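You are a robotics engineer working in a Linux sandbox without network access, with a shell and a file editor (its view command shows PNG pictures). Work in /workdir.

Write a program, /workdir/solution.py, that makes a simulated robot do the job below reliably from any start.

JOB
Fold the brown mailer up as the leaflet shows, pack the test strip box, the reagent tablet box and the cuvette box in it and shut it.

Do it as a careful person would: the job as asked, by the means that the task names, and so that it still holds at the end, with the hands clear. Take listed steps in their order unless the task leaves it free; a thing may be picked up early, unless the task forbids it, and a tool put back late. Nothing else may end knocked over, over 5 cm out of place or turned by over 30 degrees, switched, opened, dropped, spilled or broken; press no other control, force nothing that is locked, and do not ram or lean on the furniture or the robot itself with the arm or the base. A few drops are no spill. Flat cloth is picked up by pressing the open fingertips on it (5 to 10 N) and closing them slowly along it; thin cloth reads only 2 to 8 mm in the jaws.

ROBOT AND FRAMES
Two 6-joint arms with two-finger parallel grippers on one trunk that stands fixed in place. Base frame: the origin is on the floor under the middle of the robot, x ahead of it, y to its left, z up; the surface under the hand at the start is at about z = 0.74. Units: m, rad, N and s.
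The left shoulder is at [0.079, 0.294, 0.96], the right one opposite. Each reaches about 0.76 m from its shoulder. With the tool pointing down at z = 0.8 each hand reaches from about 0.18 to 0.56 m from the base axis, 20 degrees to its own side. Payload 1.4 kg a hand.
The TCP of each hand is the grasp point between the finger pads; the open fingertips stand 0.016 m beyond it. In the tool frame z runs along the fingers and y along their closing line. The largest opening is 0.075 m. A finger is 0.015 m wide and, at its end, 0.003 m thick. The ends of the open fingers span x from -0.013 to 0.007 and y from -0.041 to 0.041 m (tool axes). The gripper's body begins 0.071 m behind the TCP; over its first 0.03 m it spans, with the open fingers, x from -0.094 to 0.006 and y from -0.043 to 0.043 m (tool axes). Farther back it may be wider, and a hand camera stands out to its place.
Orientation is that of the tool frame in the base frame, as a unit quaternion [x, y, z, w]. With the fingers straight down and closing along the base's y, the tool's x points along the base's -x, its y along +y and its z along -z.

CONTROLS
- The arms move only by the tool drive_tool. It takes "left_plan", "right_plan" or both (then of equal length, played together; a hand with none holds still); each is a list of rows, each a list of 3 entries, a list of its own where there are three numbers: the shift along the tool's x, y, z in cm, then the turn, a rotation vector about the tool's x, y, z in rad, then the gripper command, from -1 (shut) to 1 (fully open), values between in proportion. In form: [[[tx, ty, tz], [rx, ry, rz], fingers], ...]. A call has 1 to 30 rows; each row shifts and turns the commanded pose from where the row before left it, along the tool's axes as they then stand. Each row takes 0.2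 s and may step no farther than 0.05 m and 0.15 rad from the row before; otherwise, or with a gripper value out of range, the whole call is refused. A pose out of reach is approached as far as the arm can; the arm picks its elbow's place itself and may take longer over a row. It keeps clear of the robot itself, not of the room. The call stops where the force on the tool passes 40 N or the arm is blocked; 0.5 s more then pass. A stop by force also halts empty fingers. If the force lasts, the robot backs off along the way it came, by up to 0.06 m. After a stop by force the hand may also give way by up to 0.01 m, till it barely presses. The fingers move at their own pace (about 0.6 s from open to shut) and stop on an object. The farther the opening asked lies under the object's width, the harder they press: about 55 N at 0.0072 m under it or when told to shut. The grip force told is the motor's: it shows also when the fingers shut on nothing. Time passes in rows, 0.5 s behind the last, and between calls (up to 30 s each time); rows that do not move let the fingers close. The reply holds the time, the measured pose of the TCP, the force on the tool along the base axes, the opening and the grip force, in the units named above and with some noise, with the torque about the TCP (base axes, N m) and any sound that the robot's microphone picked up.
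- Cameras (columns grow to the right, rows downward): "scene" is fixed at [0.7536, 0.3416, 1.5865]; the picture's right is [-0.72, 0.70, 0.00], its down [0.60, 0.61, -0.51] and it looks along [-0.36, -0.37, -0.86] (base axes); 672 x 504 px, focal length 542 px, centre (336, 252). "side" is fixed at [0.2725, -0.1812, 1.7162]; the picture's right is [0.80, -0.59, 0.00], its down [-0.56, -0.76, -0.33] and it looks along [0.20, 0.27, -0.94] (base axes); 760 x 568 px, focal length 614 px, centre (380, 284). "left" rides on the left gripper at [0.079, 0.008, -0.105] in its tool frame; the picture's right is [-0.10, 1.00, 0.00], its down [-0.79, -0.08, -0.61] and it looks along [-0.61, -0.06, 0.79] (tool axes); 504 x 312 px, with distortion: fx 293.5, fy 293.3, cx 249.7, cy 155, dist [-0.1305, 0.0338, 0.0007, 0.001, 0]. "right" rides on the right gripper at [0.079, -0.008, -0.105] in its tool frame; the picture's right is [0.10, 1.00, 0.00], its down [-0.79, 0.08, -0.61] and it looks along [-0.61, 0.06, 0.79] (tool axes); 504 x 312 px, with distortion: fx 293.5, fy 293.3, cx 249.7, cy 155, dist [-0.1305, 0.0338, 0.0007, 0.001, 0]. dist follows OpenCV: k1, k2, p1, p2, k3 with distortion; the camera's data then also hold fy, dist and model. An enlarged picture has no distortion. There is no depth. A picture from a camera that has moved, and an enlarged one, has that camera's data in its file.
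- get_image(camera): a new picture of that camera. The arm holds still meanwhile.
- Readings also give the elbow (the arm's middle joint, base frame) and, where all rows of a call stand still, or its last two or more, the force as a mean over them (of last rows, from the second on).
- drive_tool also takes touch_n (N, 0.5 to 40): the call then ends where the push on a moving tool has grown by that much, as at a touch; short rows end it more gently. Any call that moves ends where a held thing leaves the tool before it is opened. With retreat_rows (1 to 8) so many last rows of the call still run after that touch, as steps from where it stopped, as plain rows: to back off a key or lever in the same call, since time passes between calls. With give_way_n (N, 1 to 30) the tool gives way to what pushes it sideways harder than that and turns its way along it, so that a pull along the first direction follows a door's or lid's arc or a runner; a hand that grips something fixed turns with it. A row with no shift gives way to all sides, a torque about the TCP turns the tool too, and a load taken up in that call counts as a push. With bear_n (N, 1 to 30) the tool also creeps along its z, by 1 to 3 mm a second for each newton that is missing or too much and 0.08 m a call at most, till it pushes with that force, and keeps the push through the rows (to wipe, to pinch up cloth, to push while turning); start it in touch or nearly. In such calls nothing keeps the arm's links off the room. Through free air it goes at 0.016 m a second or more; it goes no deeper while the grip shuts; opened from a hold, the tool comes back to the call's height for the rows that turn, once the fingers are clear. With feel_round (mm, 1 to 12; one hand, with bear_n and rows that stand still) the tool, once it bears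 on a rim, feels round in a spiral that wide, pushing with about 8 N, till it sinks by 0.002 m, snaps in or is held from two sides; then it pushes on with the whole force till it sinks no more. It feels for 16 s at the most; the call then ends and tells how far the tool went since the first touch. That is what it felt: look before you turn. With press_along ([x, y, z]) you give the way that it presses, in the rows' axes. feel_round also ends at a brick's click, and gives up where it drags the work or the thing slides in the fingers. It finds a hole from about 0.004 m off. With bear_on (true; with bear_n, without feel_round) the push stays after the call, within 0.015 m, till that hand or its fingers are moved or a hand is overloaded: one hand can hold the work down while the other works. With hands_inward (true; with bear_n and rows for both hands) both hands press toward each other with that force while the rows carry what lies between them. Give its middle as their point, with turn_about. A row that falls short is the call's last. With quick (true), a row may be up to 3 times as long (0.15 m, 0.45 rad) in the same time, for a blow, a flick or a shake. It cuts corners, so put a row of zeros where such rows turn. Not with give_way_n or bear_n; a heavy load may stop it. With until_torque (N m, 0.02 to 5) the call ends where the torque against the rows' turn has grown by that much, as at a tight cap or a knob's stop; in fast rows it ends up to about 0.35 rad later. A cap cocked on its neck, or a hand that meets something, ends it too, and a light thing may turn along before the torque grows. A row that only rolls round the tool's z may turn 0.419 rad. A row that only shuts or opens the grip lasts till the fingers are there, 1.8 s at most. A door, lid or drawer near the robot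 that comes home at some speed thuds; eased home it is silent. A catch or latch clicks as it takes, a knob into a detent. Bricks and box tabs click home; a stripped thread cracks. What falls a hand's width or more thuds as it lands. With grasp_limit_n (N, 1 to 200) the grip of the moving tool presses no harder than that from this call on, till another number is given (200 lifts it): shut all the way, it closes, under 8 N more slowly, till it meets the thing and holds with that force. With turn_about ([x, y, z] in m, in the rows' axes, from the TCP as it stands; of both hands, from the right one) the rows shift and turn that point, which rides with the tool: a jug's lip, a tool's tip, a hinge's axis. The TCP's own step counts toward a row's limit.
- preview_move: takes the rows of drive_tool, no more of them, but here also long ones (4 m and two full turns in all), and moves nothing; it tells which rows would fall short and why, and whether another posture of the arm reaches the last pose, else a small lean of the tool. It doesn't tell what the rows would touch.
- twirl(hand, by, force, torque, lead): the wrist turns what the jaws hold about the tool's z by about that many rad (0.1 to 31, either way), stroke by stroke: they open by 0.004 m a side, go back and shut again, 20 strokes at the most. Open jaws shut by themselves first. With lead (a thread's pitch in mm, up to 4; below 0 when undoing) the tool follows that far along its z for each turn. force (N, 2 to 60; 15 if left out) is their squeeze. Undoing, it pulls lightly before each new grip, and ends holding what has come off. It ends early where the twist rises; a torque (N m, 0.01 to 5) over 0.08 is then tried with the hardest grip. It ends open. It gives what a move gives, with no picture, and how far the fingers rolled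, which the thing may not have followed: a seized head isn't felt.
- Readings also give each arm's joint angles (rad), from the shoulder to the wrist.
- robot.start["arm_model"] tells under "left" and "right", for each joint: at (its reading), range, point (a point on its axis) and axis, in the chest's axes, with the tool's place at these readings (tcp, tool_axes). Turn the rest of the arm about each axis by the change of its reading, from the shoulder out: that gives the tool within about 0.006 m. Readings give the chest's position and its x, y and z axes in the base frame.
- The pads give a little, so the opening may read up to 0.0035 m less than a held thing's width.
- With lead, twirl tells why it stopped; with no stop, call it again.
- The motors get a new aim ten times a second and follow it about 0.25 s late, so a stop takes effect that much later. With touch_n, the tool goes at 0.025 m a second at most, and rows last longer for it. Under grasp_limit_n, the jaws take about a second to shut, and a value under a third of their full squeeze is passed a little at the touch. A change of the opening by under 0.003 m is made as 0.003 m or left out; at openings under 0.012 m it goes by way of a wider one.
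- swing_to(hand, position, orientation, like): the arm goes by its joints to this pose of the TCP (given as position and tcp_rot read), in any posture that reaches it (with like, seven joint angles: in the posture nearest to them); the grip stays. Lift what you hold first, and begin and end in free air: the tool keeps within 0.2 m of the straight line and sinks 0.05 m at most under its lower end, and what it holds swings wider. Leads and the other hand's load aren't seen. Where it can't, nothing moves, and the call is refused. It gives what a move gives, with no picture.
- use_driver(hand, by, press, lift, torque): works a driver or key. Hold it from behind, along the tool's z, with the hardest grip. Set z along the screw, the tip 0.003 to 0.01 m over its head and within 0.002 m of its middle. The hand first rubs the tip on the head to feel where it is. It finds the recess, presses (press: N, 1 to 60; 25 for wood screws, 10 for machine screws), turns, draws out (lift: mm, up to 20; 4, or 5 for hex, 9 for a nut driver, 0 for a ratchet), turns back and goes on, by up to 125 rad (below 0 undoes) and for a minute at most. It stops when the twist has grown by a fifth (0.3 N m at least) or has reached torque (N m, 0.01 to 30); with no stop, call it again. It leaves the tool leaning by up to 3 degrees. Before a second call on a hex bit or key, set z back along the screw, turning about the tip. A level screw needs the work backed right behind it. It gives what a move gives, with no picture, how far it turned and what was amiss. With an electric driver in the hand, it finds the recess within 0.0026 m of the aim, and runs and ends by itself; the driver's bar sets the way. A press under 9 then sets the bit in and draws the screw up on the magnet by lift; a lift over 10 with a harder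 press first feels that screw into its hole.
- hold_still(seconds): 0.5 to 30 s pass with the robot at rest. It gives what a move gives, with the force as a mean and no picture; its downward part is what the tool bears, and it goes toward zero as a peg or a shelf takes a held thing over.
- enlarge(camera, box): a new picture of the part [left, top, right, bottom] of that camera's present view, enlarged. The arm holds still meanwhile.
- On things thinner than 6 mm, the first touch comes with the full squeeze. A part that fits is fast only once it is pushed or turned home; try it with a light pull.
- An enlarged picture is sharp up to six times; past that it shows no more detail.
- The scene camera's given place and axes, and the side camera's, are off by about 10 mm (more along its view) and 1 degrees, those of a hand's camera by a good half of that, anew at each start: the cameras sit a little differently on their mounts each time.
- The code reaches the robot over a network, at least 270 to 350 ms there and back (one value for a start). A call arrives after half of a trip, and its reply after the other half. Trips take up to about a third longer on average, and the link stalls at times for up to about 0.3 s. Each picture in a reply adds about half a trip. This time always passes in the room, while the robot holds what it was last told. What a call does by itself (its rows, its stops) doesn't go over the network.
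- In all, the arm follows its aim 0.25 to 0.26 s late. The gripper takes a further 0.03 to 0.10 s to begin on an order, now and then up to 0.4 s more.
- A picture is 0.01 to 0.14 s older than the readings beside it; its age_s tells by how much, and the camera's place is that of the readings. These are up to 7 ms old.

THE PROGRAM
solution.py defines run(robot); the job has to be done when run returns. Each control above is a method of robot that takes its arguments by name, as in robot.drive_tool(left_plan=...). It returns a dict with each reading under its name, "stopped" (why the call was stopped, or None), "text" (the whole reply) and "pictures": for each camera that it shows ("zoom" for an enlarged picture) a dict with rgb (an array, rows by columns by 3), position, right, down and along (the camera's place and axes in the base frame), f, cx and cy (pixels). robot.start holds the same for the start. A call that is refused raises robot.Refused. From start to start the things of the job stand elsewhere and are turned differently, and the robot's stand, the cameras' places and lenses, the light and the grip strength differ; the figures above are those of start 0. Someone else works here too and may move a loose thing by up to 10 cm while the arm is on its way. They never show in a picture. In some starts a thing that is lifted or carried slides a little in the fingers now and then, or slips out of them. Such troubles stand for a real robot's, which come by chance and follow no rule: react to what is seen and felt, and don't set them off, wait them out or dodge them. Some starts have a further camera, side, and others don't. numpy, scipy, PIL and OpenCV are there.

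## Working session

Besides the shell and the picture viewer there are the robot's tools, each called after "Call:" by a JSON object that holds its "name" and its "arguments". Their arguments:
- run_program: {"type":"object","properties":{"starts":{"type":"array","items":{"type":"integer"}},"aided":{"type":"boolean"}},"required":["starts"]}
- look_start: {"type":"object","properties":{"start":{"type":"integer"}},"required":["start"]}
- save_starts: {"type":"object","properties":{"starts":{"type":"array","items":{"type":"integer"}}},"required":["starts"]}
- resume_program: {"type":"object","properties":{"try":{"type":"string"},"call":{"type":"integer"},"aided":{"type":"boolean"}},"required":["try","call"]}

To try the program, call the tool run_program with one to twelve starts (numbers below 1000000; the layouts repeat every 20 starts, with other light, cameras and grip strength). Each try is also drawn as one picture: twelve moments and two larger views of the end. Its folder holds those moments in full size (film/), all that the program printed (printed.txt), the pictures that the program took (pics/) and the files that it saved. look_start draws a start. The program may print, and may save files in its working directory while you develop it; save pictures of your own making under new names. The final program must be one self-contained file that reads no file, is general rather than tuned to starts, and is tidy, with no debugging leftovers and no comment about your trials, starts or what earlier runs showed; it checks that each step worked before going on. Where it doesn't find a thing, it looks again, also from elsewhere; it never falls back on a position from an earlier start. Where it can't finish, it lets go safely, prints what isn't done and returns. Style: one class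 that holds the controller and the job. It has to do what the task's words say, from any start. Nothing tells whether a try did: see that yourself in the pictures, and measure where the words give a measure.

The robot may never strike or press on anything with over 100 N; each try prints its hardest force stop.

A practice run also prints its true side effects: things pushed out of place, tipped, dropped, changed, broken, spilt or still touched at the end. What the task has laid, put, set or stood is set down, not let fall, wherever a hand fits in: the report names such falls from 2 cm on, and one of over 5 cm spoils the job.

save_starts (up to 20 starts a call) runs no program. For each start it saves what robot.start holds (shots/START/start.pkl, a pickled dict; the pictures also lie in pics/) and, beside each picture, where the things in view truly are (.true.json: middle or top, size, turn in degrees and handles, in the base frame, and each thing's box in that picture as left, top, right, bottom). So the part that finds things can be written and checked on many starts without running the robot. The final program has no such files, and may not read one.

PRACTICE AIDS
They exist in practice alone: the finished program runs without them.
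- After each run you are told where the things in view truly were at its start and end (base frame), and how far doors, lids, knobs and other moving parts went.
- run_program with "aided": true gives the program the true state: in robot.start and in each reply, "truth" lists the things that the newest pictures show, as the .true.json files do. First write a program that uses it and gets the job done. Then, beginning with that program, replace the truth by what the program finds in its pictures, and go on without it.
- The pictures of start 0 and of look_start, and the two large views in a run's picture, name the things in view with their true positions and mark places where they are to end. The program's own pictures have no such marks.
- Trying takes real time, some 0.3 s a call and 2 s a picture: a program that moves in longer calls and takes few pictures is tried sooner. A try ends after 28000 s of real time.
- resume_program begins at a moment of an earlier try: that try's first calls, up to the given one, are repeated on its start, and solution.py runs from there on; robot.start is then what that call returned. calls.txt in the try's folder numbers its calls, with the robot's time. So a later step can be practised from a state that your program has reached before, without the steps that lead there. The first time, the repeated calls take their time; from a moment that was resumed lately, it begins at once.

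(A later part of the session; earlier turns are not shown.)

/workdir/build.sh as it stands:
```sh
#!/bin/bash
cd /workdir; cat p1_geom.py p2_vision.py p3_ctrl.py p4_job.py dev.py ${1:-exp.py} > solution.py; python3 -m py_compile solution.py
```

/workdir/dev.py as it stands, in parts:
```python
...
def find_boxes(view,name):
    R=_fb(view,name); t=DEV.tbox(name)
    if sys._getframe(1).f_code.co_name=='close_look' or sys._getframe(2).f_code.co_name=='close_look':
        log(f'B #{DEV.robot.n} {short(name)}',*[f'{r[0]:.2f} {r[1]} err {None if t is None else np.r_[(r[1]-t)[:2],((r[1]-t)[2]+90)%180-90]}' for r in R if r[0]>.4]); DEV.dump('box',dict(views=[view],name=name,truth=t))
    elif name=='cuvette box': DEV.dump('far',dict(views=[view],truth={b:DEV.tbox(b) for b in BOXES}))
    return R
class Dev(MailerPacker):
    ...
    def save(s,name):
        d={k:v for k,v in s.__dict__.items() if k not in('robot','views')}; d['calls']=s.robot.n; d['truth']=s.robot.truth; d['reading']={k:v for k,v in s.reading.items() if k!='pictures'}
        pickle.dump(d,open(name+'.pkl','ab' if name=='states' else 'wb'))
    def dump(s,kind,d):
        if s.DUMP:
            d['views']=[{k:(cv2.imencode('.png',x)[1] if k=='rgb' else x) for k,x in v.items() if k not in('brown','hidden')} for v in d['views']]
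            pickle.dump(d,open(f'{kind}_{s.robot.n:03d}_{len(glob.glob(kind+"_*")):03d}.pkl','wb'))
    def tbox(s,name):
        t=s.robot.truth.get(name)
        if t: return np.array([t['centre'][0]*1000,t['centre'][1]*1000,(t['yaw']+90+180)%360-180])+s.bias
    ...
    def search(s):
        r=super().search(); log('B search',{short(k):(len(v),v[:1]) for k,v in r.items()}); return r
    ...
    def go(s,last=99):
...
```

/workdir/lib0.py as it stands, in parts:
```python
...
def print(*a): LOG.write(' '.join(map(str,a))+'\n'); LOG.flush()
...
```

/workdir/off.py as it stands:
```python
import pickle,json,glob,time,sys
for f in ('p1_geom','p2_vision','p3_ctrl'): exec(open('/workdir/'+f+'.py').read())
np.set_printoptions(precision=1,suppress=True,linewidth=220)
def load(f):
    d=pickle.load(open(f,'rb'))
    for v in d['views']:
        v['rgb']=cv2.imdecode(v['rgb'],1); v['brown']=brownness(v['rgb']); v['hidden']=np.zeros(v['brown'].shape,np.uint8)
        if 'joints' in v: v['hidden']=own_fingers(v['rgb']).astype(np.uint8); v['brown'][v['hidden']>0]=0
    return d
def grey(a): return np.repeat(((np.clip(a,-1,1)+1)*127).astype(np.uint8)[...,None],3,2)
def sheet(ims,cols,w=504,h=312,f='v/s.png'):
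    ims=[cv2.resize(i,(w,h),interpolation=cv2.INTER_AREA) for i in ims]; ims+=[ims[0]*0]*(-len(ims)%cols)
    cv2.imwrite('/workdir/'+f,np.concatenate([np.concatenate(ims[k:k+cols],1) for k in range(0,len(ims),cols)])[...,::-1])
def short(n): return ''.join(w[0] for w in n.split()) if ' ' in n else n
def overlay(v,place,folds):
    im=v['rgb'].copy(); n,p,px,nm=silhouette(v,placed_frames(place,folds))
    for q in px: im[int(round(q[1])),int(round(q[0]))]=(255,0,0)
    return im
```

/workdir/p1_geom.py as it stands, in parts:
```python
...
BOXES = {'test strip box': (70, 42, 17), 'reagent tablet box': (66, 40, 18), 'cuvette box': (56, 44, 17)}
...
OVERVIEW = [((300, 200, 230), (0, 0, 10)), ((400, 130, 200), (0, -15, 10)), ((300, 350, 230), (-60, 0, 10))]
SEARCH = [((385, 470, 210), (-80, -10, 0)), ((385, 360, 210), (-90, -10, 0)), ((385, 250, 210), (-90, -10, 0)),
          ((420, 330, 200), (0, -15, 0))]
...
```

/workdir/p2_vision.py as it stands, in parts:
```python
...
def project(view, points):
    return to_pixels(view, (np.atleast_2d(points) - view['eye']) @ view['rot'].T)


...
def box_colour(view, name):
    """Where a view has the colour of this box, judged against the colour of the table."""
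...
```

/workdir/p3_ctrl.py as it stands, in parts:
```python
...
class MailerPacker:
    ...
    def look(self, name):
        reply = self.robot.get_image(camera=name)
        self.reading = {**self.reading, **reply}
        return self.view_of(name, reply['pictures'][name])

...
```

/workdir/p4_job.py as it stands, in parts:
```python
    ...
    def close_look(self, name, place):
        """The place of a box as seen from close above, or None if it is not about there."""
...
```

```bash
cd /workdir && cat > t1.py <<'E'
exec(open('off.py').read())
ims=[]
for r in ('066_start10','066_start8'):
  fs=sorted(glob.glob(f'runs/{r}/far_*'))[:8:2]
  for f in fs:
    d=load(f); v=d['views'][0]; t=d['truth']['test strip box']
    im=v['rgb'].copy(); q=project(v,np.array([*t[:2],757.]))[0]; print(q,[(round(a,2),b) for a,b in find_boxes(v,'test strip box')]); 
    m=box_colour(v,'test strip box'); cv2.drawContours(im,cv2.findContours(m,cv2.RETR_EXTERNAL,cv2.CHAIN_APPROX_NONE)[0],-1,(0,255,0),1)
    ims.append(im)
sheet(ims,4,400,248)
E
python3 t1.py
```

```text
[234.2   8.1] [(0.19, array([817.4, 442.3, -16. ])), (0.07, array([447.9, 472.2, -32.5]))]
[ 216.3 -119.1] []
[ 185.  -354.5] []
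[424. -44.] []
[92.9 94.9] [(0.29, array([770.5, 349.7, -23.5])), (0.16, array([281.5, 373. ,  72. ]))]
[70.2 18.1] [(0.13, array([289.4, 385.6,   9. ])), (0.11, array([249.3, 382.3,  21. ]))]
[   6.  -135.7] []
[ 351.9 -469.2] [(0.36, array([774.2, 365.9,   1. ]))]
```

View /workdir/v/s.png

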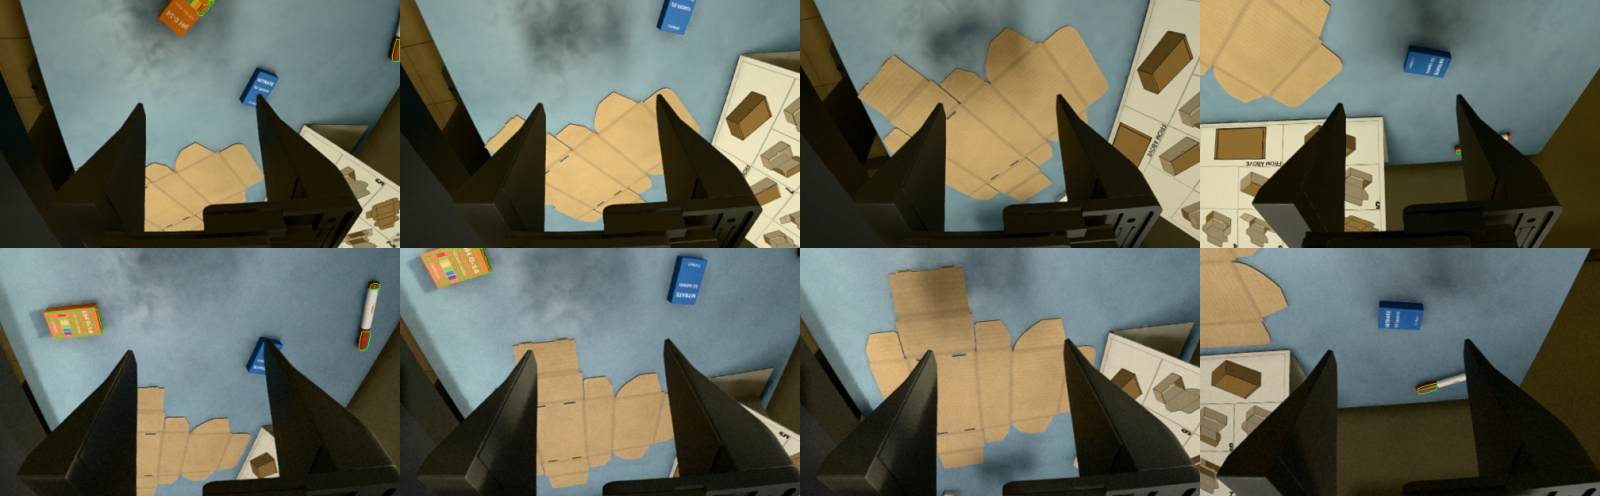

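```bash
cd /workdir && grep -E 'overfold_front|wait' runs/066_start2/log.txt | head -14 | cut -c1-330; grep -E 'overfold_front' runs/066_start19/log.txt | head -4| cut -c1-400; grep -E -A4 'overfold_front' runs/061_start19/log.txt | head -8 | cut -c1-300;  sed -n '/== 11/,/S #320/p' runs/066_start2/log.txt | grep -v survey | cut -c1-260
```

```text
  #113 wait > 
  #162 overfold_front:1045 |l [36  0 47] e[-0.3  0.9  1.6] F[-2  2  1] g0.0 |r [-124  -26   54] e[-2.  -2.2 -0.6] F[ 1  4 -1] g0.0 > back=47
  #163 overfold_front:1046 |l [ 23 -22  -1] e[-7.5  3.7 -3.2] F[ 4 -1 24] g0.0 |r [-123  -24    4] e[-1.8 -0.9 -0.4] F[-1  0  1] g0.0 > 
  #164 overfold_front:1047 |r [-114  -23    4] e[-0.4  0.4 -0.7] F[-5 -2  2] g0.0 > front=12
  #165 overfold_front:1048 |r [-98 -26  36] e[-82.1   2.1   8.5] F[ 2  1 -1] g0.0 stopped in row 17 (left hand): the force on the tool passed its limit at 40 N (the readings are from after the stop); the commanded pose is now the me > front=23 back=46 lid=-0 U=10 V=-3
  #178 overfold_front:1045 |l [35 -1 47] e[-0.7 -0.3  2.1] F[-6  3  1] g0.0 |r [-121  -23   64] e[-1.8  0.6  1.6] F[ 0 -2  3] g0.0 > 
  #179 overfold_front:1046 |l [ 23 -22  -2] e[-7.3  4.2 -4. ] F[ 2  0 27] g0.0 |r [-120  -22   14] e[-0.6  1.7  0.6] F[-1  0  1] g0.0 > 
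  #180 overfold_front:1047 |r [-111  -21   14] e[0.1 1.9 1.3] F[-5 -2  2] g0.0 > front=22
  #181 overfold_front:1048 |r [-17 -32  28] e[-1.8 -3.7  0.6] F[-8 -5 12] g0.0 > front=145 rfe=-22 lfe=-22
  #182 wait > rfe=-27 lfe=-27
  #183 overfold_front:1051 |r [-90 -46  95] e[ 2.2 -0.3 -0.2] F[1 2 0] g0.0 > front=86 rfe=-12 lfe=-12
  #184 overfold_front:1053 |l [35 -2 43] e[-0.9 -0.7 -1.6] F[ 6 -2 -1] g0.0 > 
  #200 wait > front=64 back=148 rbe=-28 lw=4
  #217 wait > 
  #167 overfold_front:1045 |l [35  1 45] e[-1.2  2.2 -0.2] F[-2  0  2] g0.0 |r [-123  -21   55] e[-2.   2.3 -0.6] F[1 2 0] g0.0 > 
  #168 overfold_front:1046 |l [ 23 -20  -2] e[-7.2  5.7 -4.5] F[ 2  0 25] g0.0 |r [-124  -23    6] e[-2.6  0.3  0.2] F[1 0 1] g0.0 > 
  #169 overfold_front:1047 |r [-114  -21    8] e[-0.3  2.4  2.6] F[-3  0  2] g0.0 > 
  #170 overfold_front:1048 |r [-99 -23  37] e[-83.3   4.7   9.1] F[ 2  1 -1] g0.0 stopped in row 16 (left hand): the force on the tool passed its limit at 40 N (the readings are from after the stop); the commanded pose is now the me > front=22 U=9 V=-2
  #167 overfold_front:1037 |l [36  1 46] e[0.4 2.2 1.2] F[-6  3  0] g0.0 |r [-122  -19   55] e[ 0.2  2.9 -0.7] F[2 1 0] g0.0 > 
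  #168 overfold_front:1038 |l [ 24 -19  -1] e[-6.1  7.2 -3.3] F[ 1  0 23] g0.0 |r [-121  -20    7] e[0.4 2.1 0.8] F[0 0 0] g0.0 > 
  #169 overfold_front:1039 |r [-113  -18    8] e[0.3 3.5 1.9] F[-5 -1  2] g0.0 > front=13
  #170 overfold_front:1040 |r [-13 -33  26] e[ 2.5 -7.4 -2.1] F[-1  0  2] g0.0 > front=53
  #171 wait > 
  #172 overfold_front:1043 |r [-92 -45 102] e[ 1.9  1.8 -0.2] F[ 2  2 -1] g0.0 > 
  #173 overfold_front:1045 |l [36  0 45] e[0.4 1.4 0.3] F[ 5 -4 -1] g0.0 > 
  #174 survey:760 |l [-30 161 170] e[0.2 0.6 0.2] F[ 2 -1  0] g74.9 |r [ -28 -160  171] e[ 2.1 -0.3  1.5] F[-2  0 -1] g74.9 > 
== 11 roll the left wall: call 279 t 553 real 870
  #280 front_wall_held:1098 |r [-57 -59  35] e[-0.8 -1.4  1.4] F[-3 -2  3] g35.8 > 
  #281 front_wall_held:1099 |r [-56 -60  34] e[-0.5 -1.6  0.9] F[-1 -1  2] g2.6 > U=2
  #282 front_wall_held:1102 |r [-56 -62  33] e[-1.3 -4.  -0.9] F[-2 -1 13] g2.6 > 
S #288 [388.1   2.4   2.6] err [-0.8  0.   0. ] front=87 rfe=88(84) lfe=92(84) back=82 rbe=86(91) lbe=84(89) lw=8(14) lid=4
  #289 nudge_back_wall:1158 |l [90 80 40] e[-2.1  0.3  2.1] F[-6  0  3] g0.0 > 
  #290 nudge_back_wall:1159 |l [56 80 40] e[-4.   0.4  0.2] F[6 3 0] g0.0 > front=88 back=93
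  #291 nudge_back_wall:1160 |l [ 76 170  60] e[-3.8  0.  -0.4] F[1 0 0] g0.0 > back=88
  #292 roll_side:1176 |l [-13 249  13] e[-4.9 -1.3  1.8] F[-2 -1  2] g0.0 |r [-53 -65  47] e[-0.6 -3.8 -0.9] F[ 0  1 -4] g2.6 > ro=3 back=87 floor=6 V=-3
  #293 roll_side:1178 |l [-11 204  10] e[-3.3 -1.2  0.7] F[0 1 1] g0.0 > 
  #294 roll_side:1179 |r [-56 -63  32] e[-2.1 -5.1 -1.2] F[ 0  0 19] g2.6 > front=90 ro=1 lo=8 lt=5 li=5 floor=0
  #295 roll_side:1180 |l [-13 119  80] e[-4.5 -1.9  2.1] F[ 0  2 -1] g60.8 > lo=83 lt=7 li=6 lbe=88
  #296 roll_side:1182 |l [-15  84  73] e[-7.  -1.8 -0.1] F[-1  3  2] g60.8 > lo=90 lt=28 li=14 lbe=90
  #297 roll_side:1182 |l [-15  78  50] e[-7.   2.3 -3.2] F[0 2 0] g53.1 > lo=89 lt=87 li=12
  #298 roll_side:1182 |l [-15  86  26] e[-7.3  7.5 -1.9] F[-2  3  3] g48.0 > lfe=90 lt=97 li=48
  #299 roll_side:1182 |l [-14  86  19] e[-5.8  6.9 -1.2] F[-1  1  3] g45.1 > li=53
  #300 roll_side:1183 |l [-12  82  22] e[-4.4 -3.9 -0.4] F[ 2 -3  0] g32.3 > 
  #301 roll_side:1185 |l [-11  87  23] e[-3.4 -6.4  0.5] F[ 1 -2 -2] g21.8 > lt=95 li=67
  #302 roll_side:1185 |l [-11  87  24] e[-3.3 -6.1  0.6] F[ 2 -2 -2] g20.8 > lt=92 li=70
  #303 roll_side:1185 |l [-12  87  24] e[-3.5 -6.4  0.7] F[-1  1  0] g20.2 > lt=88 li=75
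  #304 roll_side:1189 |l [-13  88  22] e[-5.  -5.9 -0. ] F[-2  2 12] g18.2 > lt=84 li=82
  #305 roll_side:1189 |l [-14  90  21] e[-6.1 -4.5  0.7] F[-4  3 21] g17.9 > li=83
  #306 roll_side:1189 |l [-17  92  17] e[-8.5 -2.1  0.4] F[-2  1 25] g17.6 > lt=82 li=85
  #307 roll_side:1189 |l [-18  92  15] e[-10.2  -1.8   0.9] F[-3  3 32] g17.6 > 
  #308 roll_side:1189 |l [-12  89  22] e[-3.6 -4.8 10.6] F[-3  3 18] g17.0 stopped in row 2 (left hand): the force on the tool passed its limit at 43 N (the readings are from after the stop); the commanded pose is now the mea > lo=90 lt=79 li=89
X let_go Interrupted('stopped in row 2 (left hand): the force on the tool passed its limit at 43 N (the readings are from after the stop); the commanded pose is now the measured one')
  #309 let_go:669 |l [326  94  95] e[-5.1  2.5 -6.4] F[-1  1 -2] g31.4 |r [ 338 -113  104] e[-2.3 -0.  -2.4] F[ 1  0 -1] g16.6 > front=84 rfe=61 ro=4 rt=2 lo=88 lt=74 li=74 lbe=89 floor=28 U=-57 V=14 TH=7
S #320 [322.2   1.8   9.9] err [ 1.3  2.4 -0.6] front=84(88) rfe=64(84) lfe=89(84) lo=51(0) back=86(79) lt=55(0) rbe=86(91) li=51(0) lbe=84(89) lw=8(14) lid=4
```

```bash
cd /workdir && sed -n '/def overfold_front/,/def overfold_back/p' runs/061_start19/solution.py; for r in 061_start16 061_start15 061_start2 061_start19 062_start19 063_start19; do echo $r; grep -E 'overfold_front' runs/$r/log.txt | head -6 | cut -c1-200; done
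```

```text
    def overfold_front(self):
        """Pushes the front wall so far over that it springs back to upright."""
        def stick(angle, push=0, off=0):
            tool = attitude(np.interp(angle, [90, 140], [90, 125]), -18, -25)
            tip = [-54, -26, CARD / 2] + about(V, angle) @ [-np.interp(angle, [90, 115], [60, 50]), 0, -CARD / 2]
            return (tip + np.interp(angle, [90, 115], [10, 0]) * tool[:, 2] - (4 + off) * U, tool, 0,
                    push * about(V, max(angle, 45)) @ Z)

        down, up = self.holder(30, -26, attitude(-90, 8, 30), 26, -3)
        start = self.folds['front']
        self.move(down[0], shifted(stick(start, off=8), 50 * Z))
        self.move(down, stick(start, off=8))
        self.move(right=[stick(start, 3)] * 3, step=8)
        self.move(right=[stick(angle, 7.5) for angle in (20, 30, 45, 60, 75, 90, 105, 120, 130, 140, 146, 150, 150)
                         if angle > start], step=8)
        self.wait(6)
        self.move(right=[stick(angle) for angle in (130, 110, 90)] + [stick(75, off=5), backed(stick(75, off=5), 60)],
                  step=15)
        self.move(up)
        self.survey({'front': 88, 'left front ear': -20, 'right front ear': -20})

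    def overfold_back(self):
061_start16
  #158 overfold_front:1037 |l [35 -2 44] e[-1.4 -0.5 -0.6] F[-5  3  0] g0.0 |r [-121  -22   57] e[ 0.4 -0.4  0.8] F[-1 -1  4] g0.0 > back=46
  #159 overfold_front:1038 |l [ 22 -23  -2] e[-8.5  2.9 -3.8] F[ 2 -1 24] g0.0 |r [-122  -23    7] e[ 0.  -0.8  0.9] F[0 0 1] g0.0 > 
  #160 overfold_front:1039 |r [-113  -22    8] e[0.4 0.2 1.7] F[-3  1  2] g0.0 > front=13
  #161 overfold_front:1040 |r [-12 -27  31] e[ 3.  -1.   2.8] F[-6 -2 13] g0.0 > rfe=-25 front=146 lfe=-25
  #163 overfold_front:1043 |r [-92 -46 102] e[ 2.1  0.8 -0.1] F[0 3 0] g0.0 > rfe=-13 front=87 lfe=-13
  #164 overfold_front:1045 |l [34 -2 45] e[-2.1 -1.   0.1] F[ 6 -4 -1] g0.0 > 
061_start15
  #223 overfold_front:1037 |l [37  0 44] e[ 0.6  0.9 -0.8] F[-6  3  0] g0.0 |r [-120  -22   62] e[ 0.  -0.2 -0.3] F[-1 -1  1] g0.0 > back=45
  #224 overfold_front:1038 |l [ 23 -21  -3] e[-6.6  5.2 -4.8] F[ 2  0 25] g0.0 |r [-120  -22   11] e[-0.1 -0.3 -1. ] F[0 0 1] g0.0 > 
  #225 overfold_front:1039 |r [-112  -20   14] e[0.3 1.8 1.6] F[-5 -2  2] g0.0 > front=19
  #226 overfold_front:1040 |r [-11 -27  31] e[ 4.2 -1.   3.6] F[-7 -4 13] g0.0 > front=146 lfe=-24 rfe=-24
  #228 overfold_front:1043 |r [-96 -47 101] e[-1.7 -0.3 -1.3] F[ 1  2 -1] g0.0 > front=86 lfe=-13 rfe=-13
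  #229 overfold_front:1045 |l [36 -3 45] e[ 0.4 -2.4  0.5] F[ 1 -2 -2] g0.0 > 
061_start2
  #185 overfold_front:1037 |l [34  0 45] e[-2.4  0.9  0.3] F[-6  4  1] g0.0 |r [-123  -22   55] e[-1.3  0.1 -1. ] F[0 0 2] g0.0 > back=47
  #186 overfold_front:1038 |l [ 23 -20  -2] e[-7.1  6.  -4. ] F[ 2  0 26] g0.0 |r [-123  -23    5] e[-1.4 -0.9 -1.1] F[-1  0  1] g0.0 > 
  #187 overfold_front:1039 |r [-115  -21    7] e[-0.9  0.3  0.5] F[-6 -2  2] g0.0 > 
  #188 overfold_front:1040 |r [-15 -28  29] e[ 0.9 -2.3  0.9] F[-8 -3 14] g0.0 > front=147 rfe=-27 lfe=-27
  #190 overfold_front:1043 |r [-93 -48 101] e[ 1.4 -1.  -0.8] F[ 0  1 -2] g0.0 > front=87 rfe=-16 lfe=-16
  #191 overfold_front:1045 |l [36 -2 44] e[ 0.4 -1.2 -1.2] F[ 1  0 -2] g0.0 > 
061_start19
  #167 overfold_front:1037 |l [36  1 46] e[0.4 2.2 1.2] F[-6  3  0] g0.0 |r [-122  -19   55] e[ 0.2  2.9 -0.7] F[2 1 0] g0.0 > 
  #168 overfold_front:1038 |l [ 24 -19  -1] e[-6.1  7.2 -3.3] F[ 1  0 23] g0.0 |r [-121  -20    7] e[0.4 2.1 0.8] F[0 0 0] g0.0 > 
  #169 overfold_front:1039 |r [-113  -18    8] e[0.3 3.5 1.9] F[-5 -1  2] g0.0 > front=13
  #170 overfold_front:1040 |r [-13 -33  26] e[ 2.5 -7.4 -2.1] F[-1  0  2] g0.0 > front=53
  #172 overfold_front:1043 |r [-92 -45 102] e[ 1.9  1.8 -0.2] F[ 2  2 -1] g0.0 > 
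  #173 overfold_front:1045 |l [36  0 45] e[0.4 1.4 0.3] F[ 5 -4 -1] g0.0 > 
062_start19
063_start19
```

```bash
cd /workdir && python3 - <<'E'
p=open('p1_geom.py').read()
old=p[p.index("SEARCH = "):p.index("WATCH = ")]
p=p.replace(old,'''SEARCH = [((385, 250, 210), (-90, -10, 0)), ((385, 380, 210), (-90, -10, 0)), ((370, 500, 210), (-70, -10, -12)),
          ((400, 400, 200), (0, -15, 0))]
''')
open('p1_geom.py','w').write(p)
E
cat > exp.py <<'E'
def run(robot):
    s=Dev(robot); s.go(0); s.search()
    v=s.look('scene'); s.dump('scene',dict(views=[v],truth={b:s.tbox(b) for b in BOXES}))
    for b in BOXES:
        s.close_look(b,s.tbox(b)+[6,-5,0])
    s.save('end')
E
./build.sh
```

```text
(no output)
```

Call:
{"name": "run_program", "arguments": {"starts": [20,21,23,24,25,26,27,29,30,31], "aided": true}}

```text
start 20: the program ran to its end; ended at 58 s after 49 calls; force stops 0; side effects: none; picture: runs/067_start20/film.png
truly, at the start (base frame, m): brown mailer middle [0.381, 0.035, 0.741], turned -108.0 degrees; test strip box middle [0.587, 0.281, 0.748], turned 170.0 degrees; brown mailer inside top [0.385, 0.034, 0.743], turned -108.0 degrees; reagent tablet box middle [0.62, 0.202, 0.749], turned 89.0 degrees; cuvette box middle [0.45, -0.306, 0.748], turned -36.0 degrees; brown mailer left front ear middle [0.34, 0.174, 0.741], turned to -0.0 degrees (shut 90.0, open 0.0); brown mailer left wall top middle [0.432, 0.189, 0.741], turned to 0.0 degrees (shut 90.0, open 0.0); brown mailer left inner wall middle [0.443, 0.221, 0.741], turned to 0.0 degrees (shut 90.0, open 0.0); brown mailer left outer wall middle [0.422, 0.157, 0.741], turned to -0.0 degrees (shut 90.0, open 0.0); brown mailer right front ear middle [0.264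, -0.051, 0.741], turned to -0.0 degrees (shut 90.0, open 0.0); brown mailer right wall top middle [0.329, -0.12, 0.741], turned to 0.0 degrees (shut 90.0, open 0.0); brown mailer right inner wall middle [0.319, -0.151, 0.741], turned to 0.0 degrees (shut 90.0, open 0.0); brown mailer right outer wall middle [0.34, -0.087, 0.741], turned to -0.0 degrees (shut 90.0, open 0.0); brown mailer front wall middle [0.301, 0.062, 0.741], turned to 0.0 degrees (shut 90.0, open 0.0); brown mailer left back ear middle [0.497, 0.121, 0.741], turned to 0.0 degrees (shut 90.0, open 0.0); brown mailer right back ear middle [0.422, -0.104, 0.741], turned to 0.0 degrees (shut 90.0, open 0.0)
truly, at the end (base frame, m): brown mailer middle [0.381, 0.035, 0.741], turned -108.0 degrees; test strip box middle [0.587, 0.281, 0.748], turned 170.0 degrees; brown mailer inside top [0.385, 0.034, 0.743], turned -108.0 degrees; reagent tablet box middle [0.62, 0.202, 0.749], turned 89.0 degrees; cuvette box middle [0.45, -0.306, 0.748], turned -36.0 degrees; brown mailer left lid wing middle [0.575, 0.085, 0.741], turned to 0.0 degrees (shut 90.0, open 0.0); brown mailer left back ear middle [0.497, 0.121, 0.741], turned to 0.0 degrees (shut 90.0, open 0.0); brown mailer left inner wall middle [0.443, 0.221, 0.741], turned to 0.0 degrees (shut 90.0, open 0.0); brown mailer left wall top middle [0.432, 0.189, 0.741], turned to 0.0 degrees (shut 90.0, open 0.0); brown mailer left outer wall middle [0.422, 0.157, 0.741], turned to -0.0 degrees (shut 90.0, open 0.0); brown mailer right lid wing middle [0.505, -0.122, 0.741], turned to 0.0 degrees (shut 90.0, open 0.0); brown mailer right inner wall middle [0.319, -0.151, 0.741], turned to 0.0 degrees (shut 90.0, open 0.0); brown mailer lid middle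 [0.54, -0.018, 0.741], turned to -0.0 degrees (shut 90.0, open 0.0); brown mailer right back ear middle [0.422, -0.104, 0.741], turned to 0.0 degrees (shut 90.0, open 0.0); leaflet middle [0.797, 0.052, 0.873], turned -89.0 degrees; brown mailer back wall middle [0.461, 0.008, 0.741], turned to -0.0 degrees (shut 90.0, open 0.0)
truly, parts that move: brown mailer left front ear turns from 90 (shut) to 0 (open) degrees: -0 at the start, -0 to -0 on the way, -0 at the end; brown mailer left wall top turns from 90 (shut) to 0 (open) degrees: 0 at the start, 0 to 0 on the way, 0 at the end; brown mailer left inner wall turns from 90 (shut) to 0 (open) degrees: 0 at the start, 0 to 0 on the way, 0 at the end; brown mailer left outer wall turns from 90 (shut) to 0 (open) degrees: -0 at the start, -0 to -0 on the way, -0 at the end; brown mailer right front ear turns from 90 (shut) to 0 (open) degrees: -0 at the start, -0 to -0 on the way, -0 at the end; brown mailer right wall top turns from 90 (shut) to 0 (open) degrees: 0 at the start, 0 to 0 on the way, 0 at the end; brown mailer right inner wall turns from 90 (shut) to 0 (open) degrees: 0 at the start, 0 to 0 on the way, 0 at the end; brown mailer right outer wall turns from 90 (shut) to 0 (open) degrees: -0 at the start, -0 to -0 on the way, -0 at the end

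start 21: the program crashed; ended at 37 s after 29 calls; force stops 0; side effects: none; picture: runs/067_start21/film.png
truly, at the start (base frame, m): brown mailer middle [0.279, 0.124, 0.741], turned -82.0 degrees; test strip box middle [0.519, 0.338, 0.748], turned 40.0 degrees; brown mailer inside top [0.283, 0.125, 0.743], turned -82.0 degrees; reagent tablet box middle [0.411, 0.412, 0.749], turned 118.0 degrees; cuvette box middle [0.346, -0.202, 0.748], turned -82.0 degrees; brown mailer right outer wall middle [0.297, -0.004, 0.741], turned to -0.0 degrees (shut 90.0, open 0.0); brown mailer right wall top middle [0.302, -0.037, 0.741], turned to 0.0 degrees (shut 90.0, open 0.0); brown mailer right front ear middle [0.214, -0.005, 0.741], turned to -0.0 degrees (shut 90.0, open 0.0); brown mailer right inner wall middle [0.307, -0.07, 0.741], turned to 0.0 degrees (shut 90.0, open 0.0); brown mailer right back ear middle [0.378, 0.018, 0.741], turned to 0.0 degrees (shut 90.0, open 0.0); brown mailer front wall middle [0.195, 0.112, 0.741], turned to -0.0 degrees (shut 90.0, open 0.0); brown mailer back wall middle [0.363, 0.136, 0.741], turned to -0.0 degrees (shut 90.0, open 0.0); brown mailer left inner wall middle [0.251, 0.318, 0.741], turned to 0.0 degrees (shut 90.0, open 0.0); brown mailer left wall top middle [0.255, 0.285, 0.741], turned to 0.0 degrees (shut 90.0, open 0.0); brown mailer left outer wall middle [0.26, 0.252, 0.741], turned to -0.0 degrees (shut 90.0, open 0.0); brown mailer right lid wing middle [0.461, 0.04, 0.741], turned to 0.0 degrees (shut 90.0, open 0.0)
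truly, at the end (base frame, m): brown mailer middle [0.279, 0.124, 0.741], turned -82.0 degrees; test strip box middle [0.519, 0.338, 0.748], turned 40.0 degrees; brown mailer inside top [0.283, 0.125, 0.743], turned -82.0 degrees; reagent tablet box middle [0.411, 0.412, 0.749], turned 118.0 degrees; cuvette box middle [0.346, -0.202, 0.748], turned -82.0 degrees; brown mailer right wall top middle [0.302, -0.037, 0.741], turned to 0.0 degrees (shut 90.0, open 0.0); brown mailer left wall top middle [0.255, 0.285, 0.741], turned to 0.0 degrees (shut 90.0, open 0.0); brown mailer right inner wall middle [0.307, -0.07, 0.741], turned to 0.0 degrees (shut 90.0, open 0.0); brown mailer left inner wall middle [0.251, 0.318, 0.741], turned to 0.0 degrees (shut 90.0, open 0.0); brown mailer right outer wall middle [0.297, -0.004, 0.741], turned to -0.0 degrees (shut 90.0, open 0.0); brown mailer left outer wall middle [0.26, 0.252, 0.741], turned to -0.0 degrees (shut 90.0, open 0.0); brown mailer right front ear middle [0.214, -0.005, 0.741], turned to -0.0 degrees (shut 90.0, open 0.0); brown mailer left front ear middle [0.18, 0.23, 0.741], turned to -0.0 degrees (shut 90.0, open 0.0); brown mailer left back ear middle [0.344, 0.253, 0.741], turned to 0.0 degrees (shut 90.0, open 0.0); brown mailer right back ear middle [0.378, 0.018, 0.741], turned to 0.0 degrees (shut 90.0, open 0.0); brown mailer front wall middle [0.195, 0.112, 0.741], turned to -0.0 degrees (shut 90.0, open 0.0)
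truly, parts that move: brown mailer right outer wall turns from 90 (shut) to 0 (open) degrees: -0 at the start, -0 to -0 on the way, -0 at the end; brown mailer right wall top turns from 90 (shut) to 0 (open) degrees: 0 at the start, 0 to 0 on the way, 0 at the end; brown mailer right front ear turns from 90 (shut) to 0 (open) degrees: -0 at the start, -0 to -0 on the way, -0 at the end; brown mailer right inner wall turns from 90 (shut) to 0 (open) degrees: 0 at the start, 0 to 0 on the way, 0 at the end; brown mailer right back ear turns from 90 (shut) to 0 (open) degrees: 0 at the start, 0 to 0 on the way, 0 at the end; brown mailer front wall turns from 90 (shut) to 0 (open) degrees: -0 at the start, -0 to -0 on the way, -0 at the end; brown mailer back wall turns from 90 (shut) to 0 (open) degrees: -0 at the start, -0 to -0 on the way, -0 at the end; brown mailer left inner wall turns from 90 (shut) to 0 (open) degrees: 0 at the start, 0 to 0 on the way, 0 at the end
Traceback (most recent call last):
  File "solution.py", line 1437, in run
    s=Dev(robot); s.go(0); s.search()
                           ~~~~~~~~^^
  File "solution.py", line 1415, in search
    r=super().search(); log('B search',{short(k):(len(v),v[:1]) for k,v in r.items()}); return r
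  File "solution.py", line 829, in search
    self.rest()
    ~~~~~~~~~^^
  File "solution.py", line 813, in rest
    self.move(**{hand: stance(hand, *WATCH[0]) for hand in hands or HANDS})
    ~~~~~~~~~^^^^^^^^^^^^^^^^^^^^^^^^^^^^^^^^^^^^^^^^^^^^^^^^^^^^^^^^^^^^^^
  File "solution.py", line 1389, in move
    try: super().move(left,right,**kw)
         ~~~~~~~~~~~~^^^^^^^^^^^^^^^^^
  File "solution.py", line 625, in move
    raise Interrupted(self.reading['stopped'] or 'a pose was out of reach')
<run_path>.Interrupted: a pose was out of reach

start 23: the program ran to its end; ended at 61 s after 49 calls; force stops 0; side effects: none; picture: runs/067_start23/film.png
truly, at the start (base frame, m): brown mailer middle [0.392, 0.032, 0.741], turned -99.0 degrees; test strip box middle [0.428, 0.415, 0.748], turned 83.0 degrees; brown mailer inside top [0.396, 0.031, 0.743], turned -99.0 degrees; reagent tablet box middle [0.361, 0.322, 0.749], turned 73.0 degrees; cuvette box middle [0.469, -0.207, 0.748], turned 155.0 degrees; brown mailer left front ear middle [0.329, 0.162, 0.741], turned to -0.0 degrees (shut 90.0, open 0.0); brown mailer left outer wall middle [0.412, 0.159, 0.741], turned to -0.0 degrees (shut 90.0, open 0.0); brown mailer left wall top middle [0.418, 0.193, 0.741], turned to 0.0 degrees (shut 90.0, open 0.0); brown mailer front wall middle [0.309, 0.045, 0.741], turned to 0.0 degrees (shut 90.0, open 0.0); brown mailer left inner wall middle [0.423, 0.226, 0.741], turned to 0.0 degrees (shut 90.0, open 0.0); brown mailer left back ear middle [0.493, 0.136, 0.741], turned to 0.0 degrees (shut 90.0, open 0.0); brown mailer right inner wall middle [0.362, -0.162, 0.741], turned to 0.0 degrees (shut 90.0, open 0.0); brown mailer back wall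 middle [0.476, 0.019, 0.741], turned to -0.0 degrees (shut 90.0, open 0.0); brown mailer right front ear middle [0.292, -0.072, 0.741], turned to -0.0 degrees (shut 90.0, open 0.0); brown mailer right wall top middle [0.367, -0.129, 0.741], turned to 0.0 degrees (shut 90.0, open 0.0); brown mailer right outer wall middle [0.372, -0.096, 0.741], turned to -0.0 degrees (shut 90.0, open 0.0)
truly, at the end (base frame, m): brown mailer middle [0.392, 0.032, 0.741], turned -99.0 degrees; test strip box middle [0.428, 0.415, 0.748], turned 83.0 degrees; brown mailer inside top [0.396, 0.031, 0.743], turned -99.0 degrees; reagent tablet box middle [0.361, 0.322, 0.749], turned 73.0 degrees; cuvette box middle [0.469, -0.207, 0.748], turned 155.0 degrees; brown mailer left inner wall middle [0.423, 0.226, 0.741], turned to 0.0 degrees (shut 90.0, open 0.0); brown mailer right back ear middle [0.456, -0.098, 0.741], turned to 0.0 degrees (shut 90.0, open 0.0); brown mailer right lid wing middle [0.541, -0.102, 0.741], turned to 0.0 degrees (shut 90.0, open 0.0); brown mailer right inner wall middle [0.362, -0.162, 0.741], turned to 0.0 degrees (shut 90.0, open 0.0); brown mailer left wall top middle [0.418, 0.193, 0.741], turned to 0.0 degrees (shut 90.0, open 0.0); brown mailer right wall top middle [0.367, -0.129, 0.741], turned to 0.0 degrees (shut 90.0, open 0.0); brown mailer right outer wall middle [0.372, -0.096, 0.741], turned to -0.0 degrees (shut 90.0, open 0.0); brown mailer left front ear middle [0.329, 0.162, 0.741], turned to -0.0 degrees (shut 90.0, open 0.0); brown mailer left outer wall middle [0.412, 0.159, 0.741], turned to -0.0 degrees (shut 90.0, open 0.0); brown mailer left back ear middle [0.493, 0.136, 0.741], turned to 0.0 degrees (shut 90.0, open 0.0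); brown mailer back wall middle [0.476, 0.019, 0.741], turned to -0.0 degrees (shut 90.0, open 0.0)
truly, parts that move: brown mailer left front ear turns from 90 (shut) to 0 (open) degrees: -0 at the start, -0 to -0 on the way, -0 at the end; brown mailer left outer wall turns from 90 (shut) to 0 (open) degrees: -0 at the start, -0 to -0 on the way, -0 at the end; brown mailer left wall top turns from 90 (shut) to 0 (open) degrees: 0 at the start, 0 to 0 on the way, 0 at the end; brown mailer front wall turns from 90 (shut) to 0 (open) degrees: 0 at the start, 0 to 0 on the way, 0 at the end; brown mailer left inner wall turns from 90 (shut) to 0 (open) degrees: 0 at the start, 0 to 0 on the way, 0 at the end; brown mailer left back ear turns from 90 (shut) to 0 (open) degrees: 0 at the start, 0 to 0 on the way, 0 at the end; brown mailer right inner wall turns from 90 (shut) to 0 (open) degrees: 0 at the start, 0 to 0 on the way, 0 at the end; brown mailer back wall turns from 90 (shut) to 0 (open) degrees: -0 at the start, -0 to -0 on the way, -0 at the end

start 24: the program ran to its end; ended at 64 s after 49 calls; force stops 0; side effects: none; picture: runs/067_start24/film.png
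truly, at the start (base frame, m): brown mailer middle [0.357, 0.098, 0.741], turned -100.0 degrees; test strip box middle [0.533, 0.332, 0.748], turned -168.0 degrees; brown mailer inside top [0.361, 0.098, 0.743], turned -100.0 degrees; reagent tablet box middle [0.539, 0.43, 0.749], turned -149.0 degrees; cuvette box middle [0.53, -0.212, 0.748], turned 156.0 degrees; brown mailer right front ear middle [0.254, -0.003, 0.741], turned to -0.0 degrees (shut 90.0, open 0.0); brown mailer right wall top middle [0.328, -0.062, 0.741], turned to 0.0 degrees (shut 90.0, open 0.0); brown mailer right outer wall middle [0.334, -0.029, 0.741], turned to -0.0 degrees (shut 90.0, open 0.0); brown mailer right inner wall middle [0.322, -0.095, 0.741], turned to 0.0 degrees (shut 90.0, open 0.0); brown mailer right back ear middle [0.417, -0.033, 0.741], turned to 0.0 degrees (shut 90.0, open 0.0); brown mailer front wall middle [0.274, 0.114, 0.741], turned to 0.0 degrees (shut 90.0, open 0.0); brown mailer back wall middle [0.44, 0.083, 0.741], turned to -0.0 degrees (shut 90.0, open 0.0); brown mailer right lid wing middle [0.502, -0.04, 0.741], turned to 0.0 degrees (shut 90.0, open 0.0); brown mailer left front ear middle [0.297, 0.23, 0.741], turned to -0.0 degrees (shut 90.0, open 0.0); brown mailer lid middle [0.522, 0.068, 0.741], turned to -0.0 degrees (shut 90.0, open 0.0); brown mailer left outer wall middle [0.38, 0.225, 0.741], turned to -0.0 degrees (shut 90.0, open 0.0)
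truly, at the end (base frame, m): brown mailer middle [0.357, 0.098, 0.741], turned -100.0 degrees; test strip box middle [0.533, 0.332, 0.748], turned -168.0 degrees; brown mailer inside top [0.361, 0.098, 0.743], turned -100.0 degrees; reagent tablet box middle [0.539, 0.43, 0.749], turned -149.0 degrees; cuvette box middle [0.53, -0.212, 0.748], turned 156.0 degrees; brown mailer right lid wing middle [0.502, -0.04, 0.741], turned to 0.0 degrees (shut 90.0, open 0.0); brown mailer left inner wall middle [0.393, 0.291, 0.741], turned to 0.0 degrees (shut 90.0, open 0.0); brown mailer right back ear middle [0.417, -0.033, 0.741], turned to 0.0 degrees (shut 90.0, open 0.0); brown mailer left wall top middle [0.386, 0.258, 0.741], turned to 0.0 degrees (shut 90.0, open 0.0); brown mailer left back ear middle [0.46, 0.2, 0.741], turned to 0.0 degrees (shut 90.0, open 0.0); brown mailer right inner wall middle [0.322, -0.095, 0.741], turned to 0.0 degrees (shut 90.0, open 0.0); brown mailer left lid wing middle [0.542, 0.176, 0.741], turned to 0.0 degrees (shut 90.0, open 0.0); brown mailer right wall top middle [0.328, -0.062, 0.741], turned to 0.0 degrees (shut 90.0, open 0.0); brown mailer left outer wall middle [0.38, 0.225, 0.741], turned to -0.0 degrees (shut 90.0, open 0.0); brown mailer right outer wall middle [0.334, -0.029, 0.741], turned to -0.0 degrees (shut 90.0, open 0.0); brown mailer tuck flap middle [0.6, 0.054, 0.741], turned to -0.0 degrees (shut 90.0, open 0.0)
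truly, parts that move: brown mailer right front ear turns from 90 (shut) to 0 (open) degrees: -0 at the start, -0 to -0 on the way, -0 at the end; brown mailer right wall top turns from 90 (shut) to 0 (open) degrees: 0 at the start, 0 to 0 on the way, 0 at the end; brown mailer right outer wall turns from 90 (shut) to 0 (open) degrees: -0 at the start, -0 to -0 on the way, -0 at the end; brown mailer right inner wall turns from 90 (shut) to 0 (open) degrees: 0 at the start, 0 to 0 on the way, 0 at the end; brown mailer right back ear turns from 90 (shut) to 0 (open) degrees: 0 at the start, 0 to 0 on the way, 0 at the end; brown mailer front wall turns from 90 (shut) to 0 (open) degrees: 0 at the start, 0 to 0 on the way, 0 at the end; brown mailer back wall turns from 90 (shut) to 0 (open) degrees: -0 at the start, -0 to -0 on the way, -0 at the end; brown mailer right lid wing turns from 90 (shut) to 0 (open) degrees: 0 at the start, 0 to 0 on the way, 0 at the end

start 25: the program ran to its end; ended at 62 s after 49 calls; force stops 0; side effects: none; picture: runs/067_start25/film.png
truly, at the start (base frame, m): brown mailer middle [0.328, -0.034, 0.741], turned -90.0 degrees; test strip box middle [0.346, 0.345, 0.748], turned 127.0 degrees; brown mailer inside top [0.332, -0.034, 0.743], turned -90.0 degrees; reagent tablet box middle [0.554, 0.22, 0.749], turned 117.0 degrees; cuvette box middle [0.563, -0.28, 0.748], turned -83.0 degrees; brown mailer left inner wall middle [0.328, 0.162, 0.741], turned to 0.0 degrees (shut 90.0, open 0.0); brown mailer right outer wall middle [0.327, -0.163, 0.741], turned to -0.0 degrees (shut 90.0, open 0.0); brown mailer left wall top middle [0.328, 0.128, 0.741], turned to 0.0 degrees (shut 90.0, open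 0.0); brown mailer right front ear middle [0.244, -0.153, 0.741], turned to -0.0 degrees (shut 90.0, open 0.0); brown mailer right wall top middle [0.327, -0.197, 0.741], turned to 0.0 degrees (shut 90.0, open 0.0); brown mailer front wall middle [0.244, -0.034, 0.741], turned to -0.0 degrees (shut 90.0, open 0.0); brown mailer right back ear middle [0.411, -0.153, 0.741], turned to 0.0 degrees (shut 90.0, open 0.0); brown mailer left outer wall middle [0.328, 0.095, 0.741], turned to -0.0 degrees (shut 90.0, open 0.0); brown mailer right inner wall middle [0.327, -0.231, 0.741], turned to 0.0 degrees (shut 90.0, open 0.0); brown mailer back wall middle [0.412, -0.035, 0.741], turned to -0.0 degrees (shut 90.0, open 0.0); brown mailer left back ear middle [0.411, 0.084, 0.741], turned to 0.0 degrees (shut 90.0, open 0.0)
truly, at the end (base frame, m): brown mailer middle [0.328, -0.034, 0.741], turned -90.0 degrees; test strip box middle [0.346, 0.345, 0.748], turned 127.0 degrees; brown mailer inside top [0.332, -0.034, 0.743], turned -90.0 degrees; reagent tablet box middle [0.554, 0.22, 0.749], turned 117.0 degrees; cuvette box middle [0.563, -0.28, 0.748], turned -83.0 degrees; brown mailer left lid wing middle [0.496, 0.074, 0.741], turned to 0.0 degrees (shut 90.0, open 0.0); brown mailer right lid wing middle [0.495, -0.144, 0.741], turned to 0.0 degrees (shut 90.0, open 0.0); brown mailer left back ear middle [0.411, 0.084, 0.741], turned to 0.0 degrees (shut 90.0, open 0.0); brown mailer right back ear middle [0.411, -0.153, 0.741], turned to 0.0 degrees (shut 90.0, open 0.0); brown mailer left inner wall middle [0.328, 0.162, 0.741], turned to 0.0 degrees (shut 90.0, open 0.0); brown mailer right inner wall middle [0.327, -0.231, 0.741], turned to 0.0 degrees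 (shut 90.0, open 0.0); brown mailer left wall top middle [0.328, 0.128, 0.741], turned to 0.0 degrees (shut 90.0, open 0.0); brown mailer right wall top middle [0.327, -0.197, 0.741], turned to 0.0 degrees (shut 90.0, open 0.0); brown mailer left outer wall middle [0.328, 0.095, 0.741], turned to -0.0 degrees (shut 90.0, open 0.0); brown mailer right outer wall middle [0.327, -0.163, 0.741], turned to -0.0 degrees (shut 90.0, open 0.0); brown mailer lid middle [0.495, -0.035, 0.741], turned to -0.0 degrees (shut 90.0, open 0.0)
truly, parts that move: brown mailer left inner wall turns from 90 (shut) to 0 (open) degrees: 0 at the start, 0 to 0 on the way, 0 at the end; brown mailer right outer wall turns from 90 (shut) to 0 (open) degrees: -0 at the start, -0 to -0 on the way, -0 at the end; brown mailer left wall top turns from 90 (shut) to 0 (open) degrees: 0 at the start, 0 to 0 on the way, 0 at the end; brown mailer right front ear turns from 90 (shut) to 0 (open) degrees: -0 at the start, -0 to -0 on the way, -0 at the end; brown mailer right wall top turns from 90 (shut) to 0 (open) degrees: 0 at the start, 0 to 0 on the way, 0 at the end; brown mailer front wall turns from 90 (shut) to 0 (open) degrees: -0 at the start, -0 to -0 on the way, -0 at the end; brown mailer right back ear turns from 90 (shut) to 0 (open) degrees: 0 at the start, 0 to 0 on the way, 0 at the end; brown mailer left outer wall turns from 90 (shut) to 0 (open) degrees: -0 at the start, -0 to -0 on the way, -0 at the end

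start 26: the program ran to its end; ended at 66 s after 49 calls; force stops 0; side effects: none; picture: runs/067_start26/film.png
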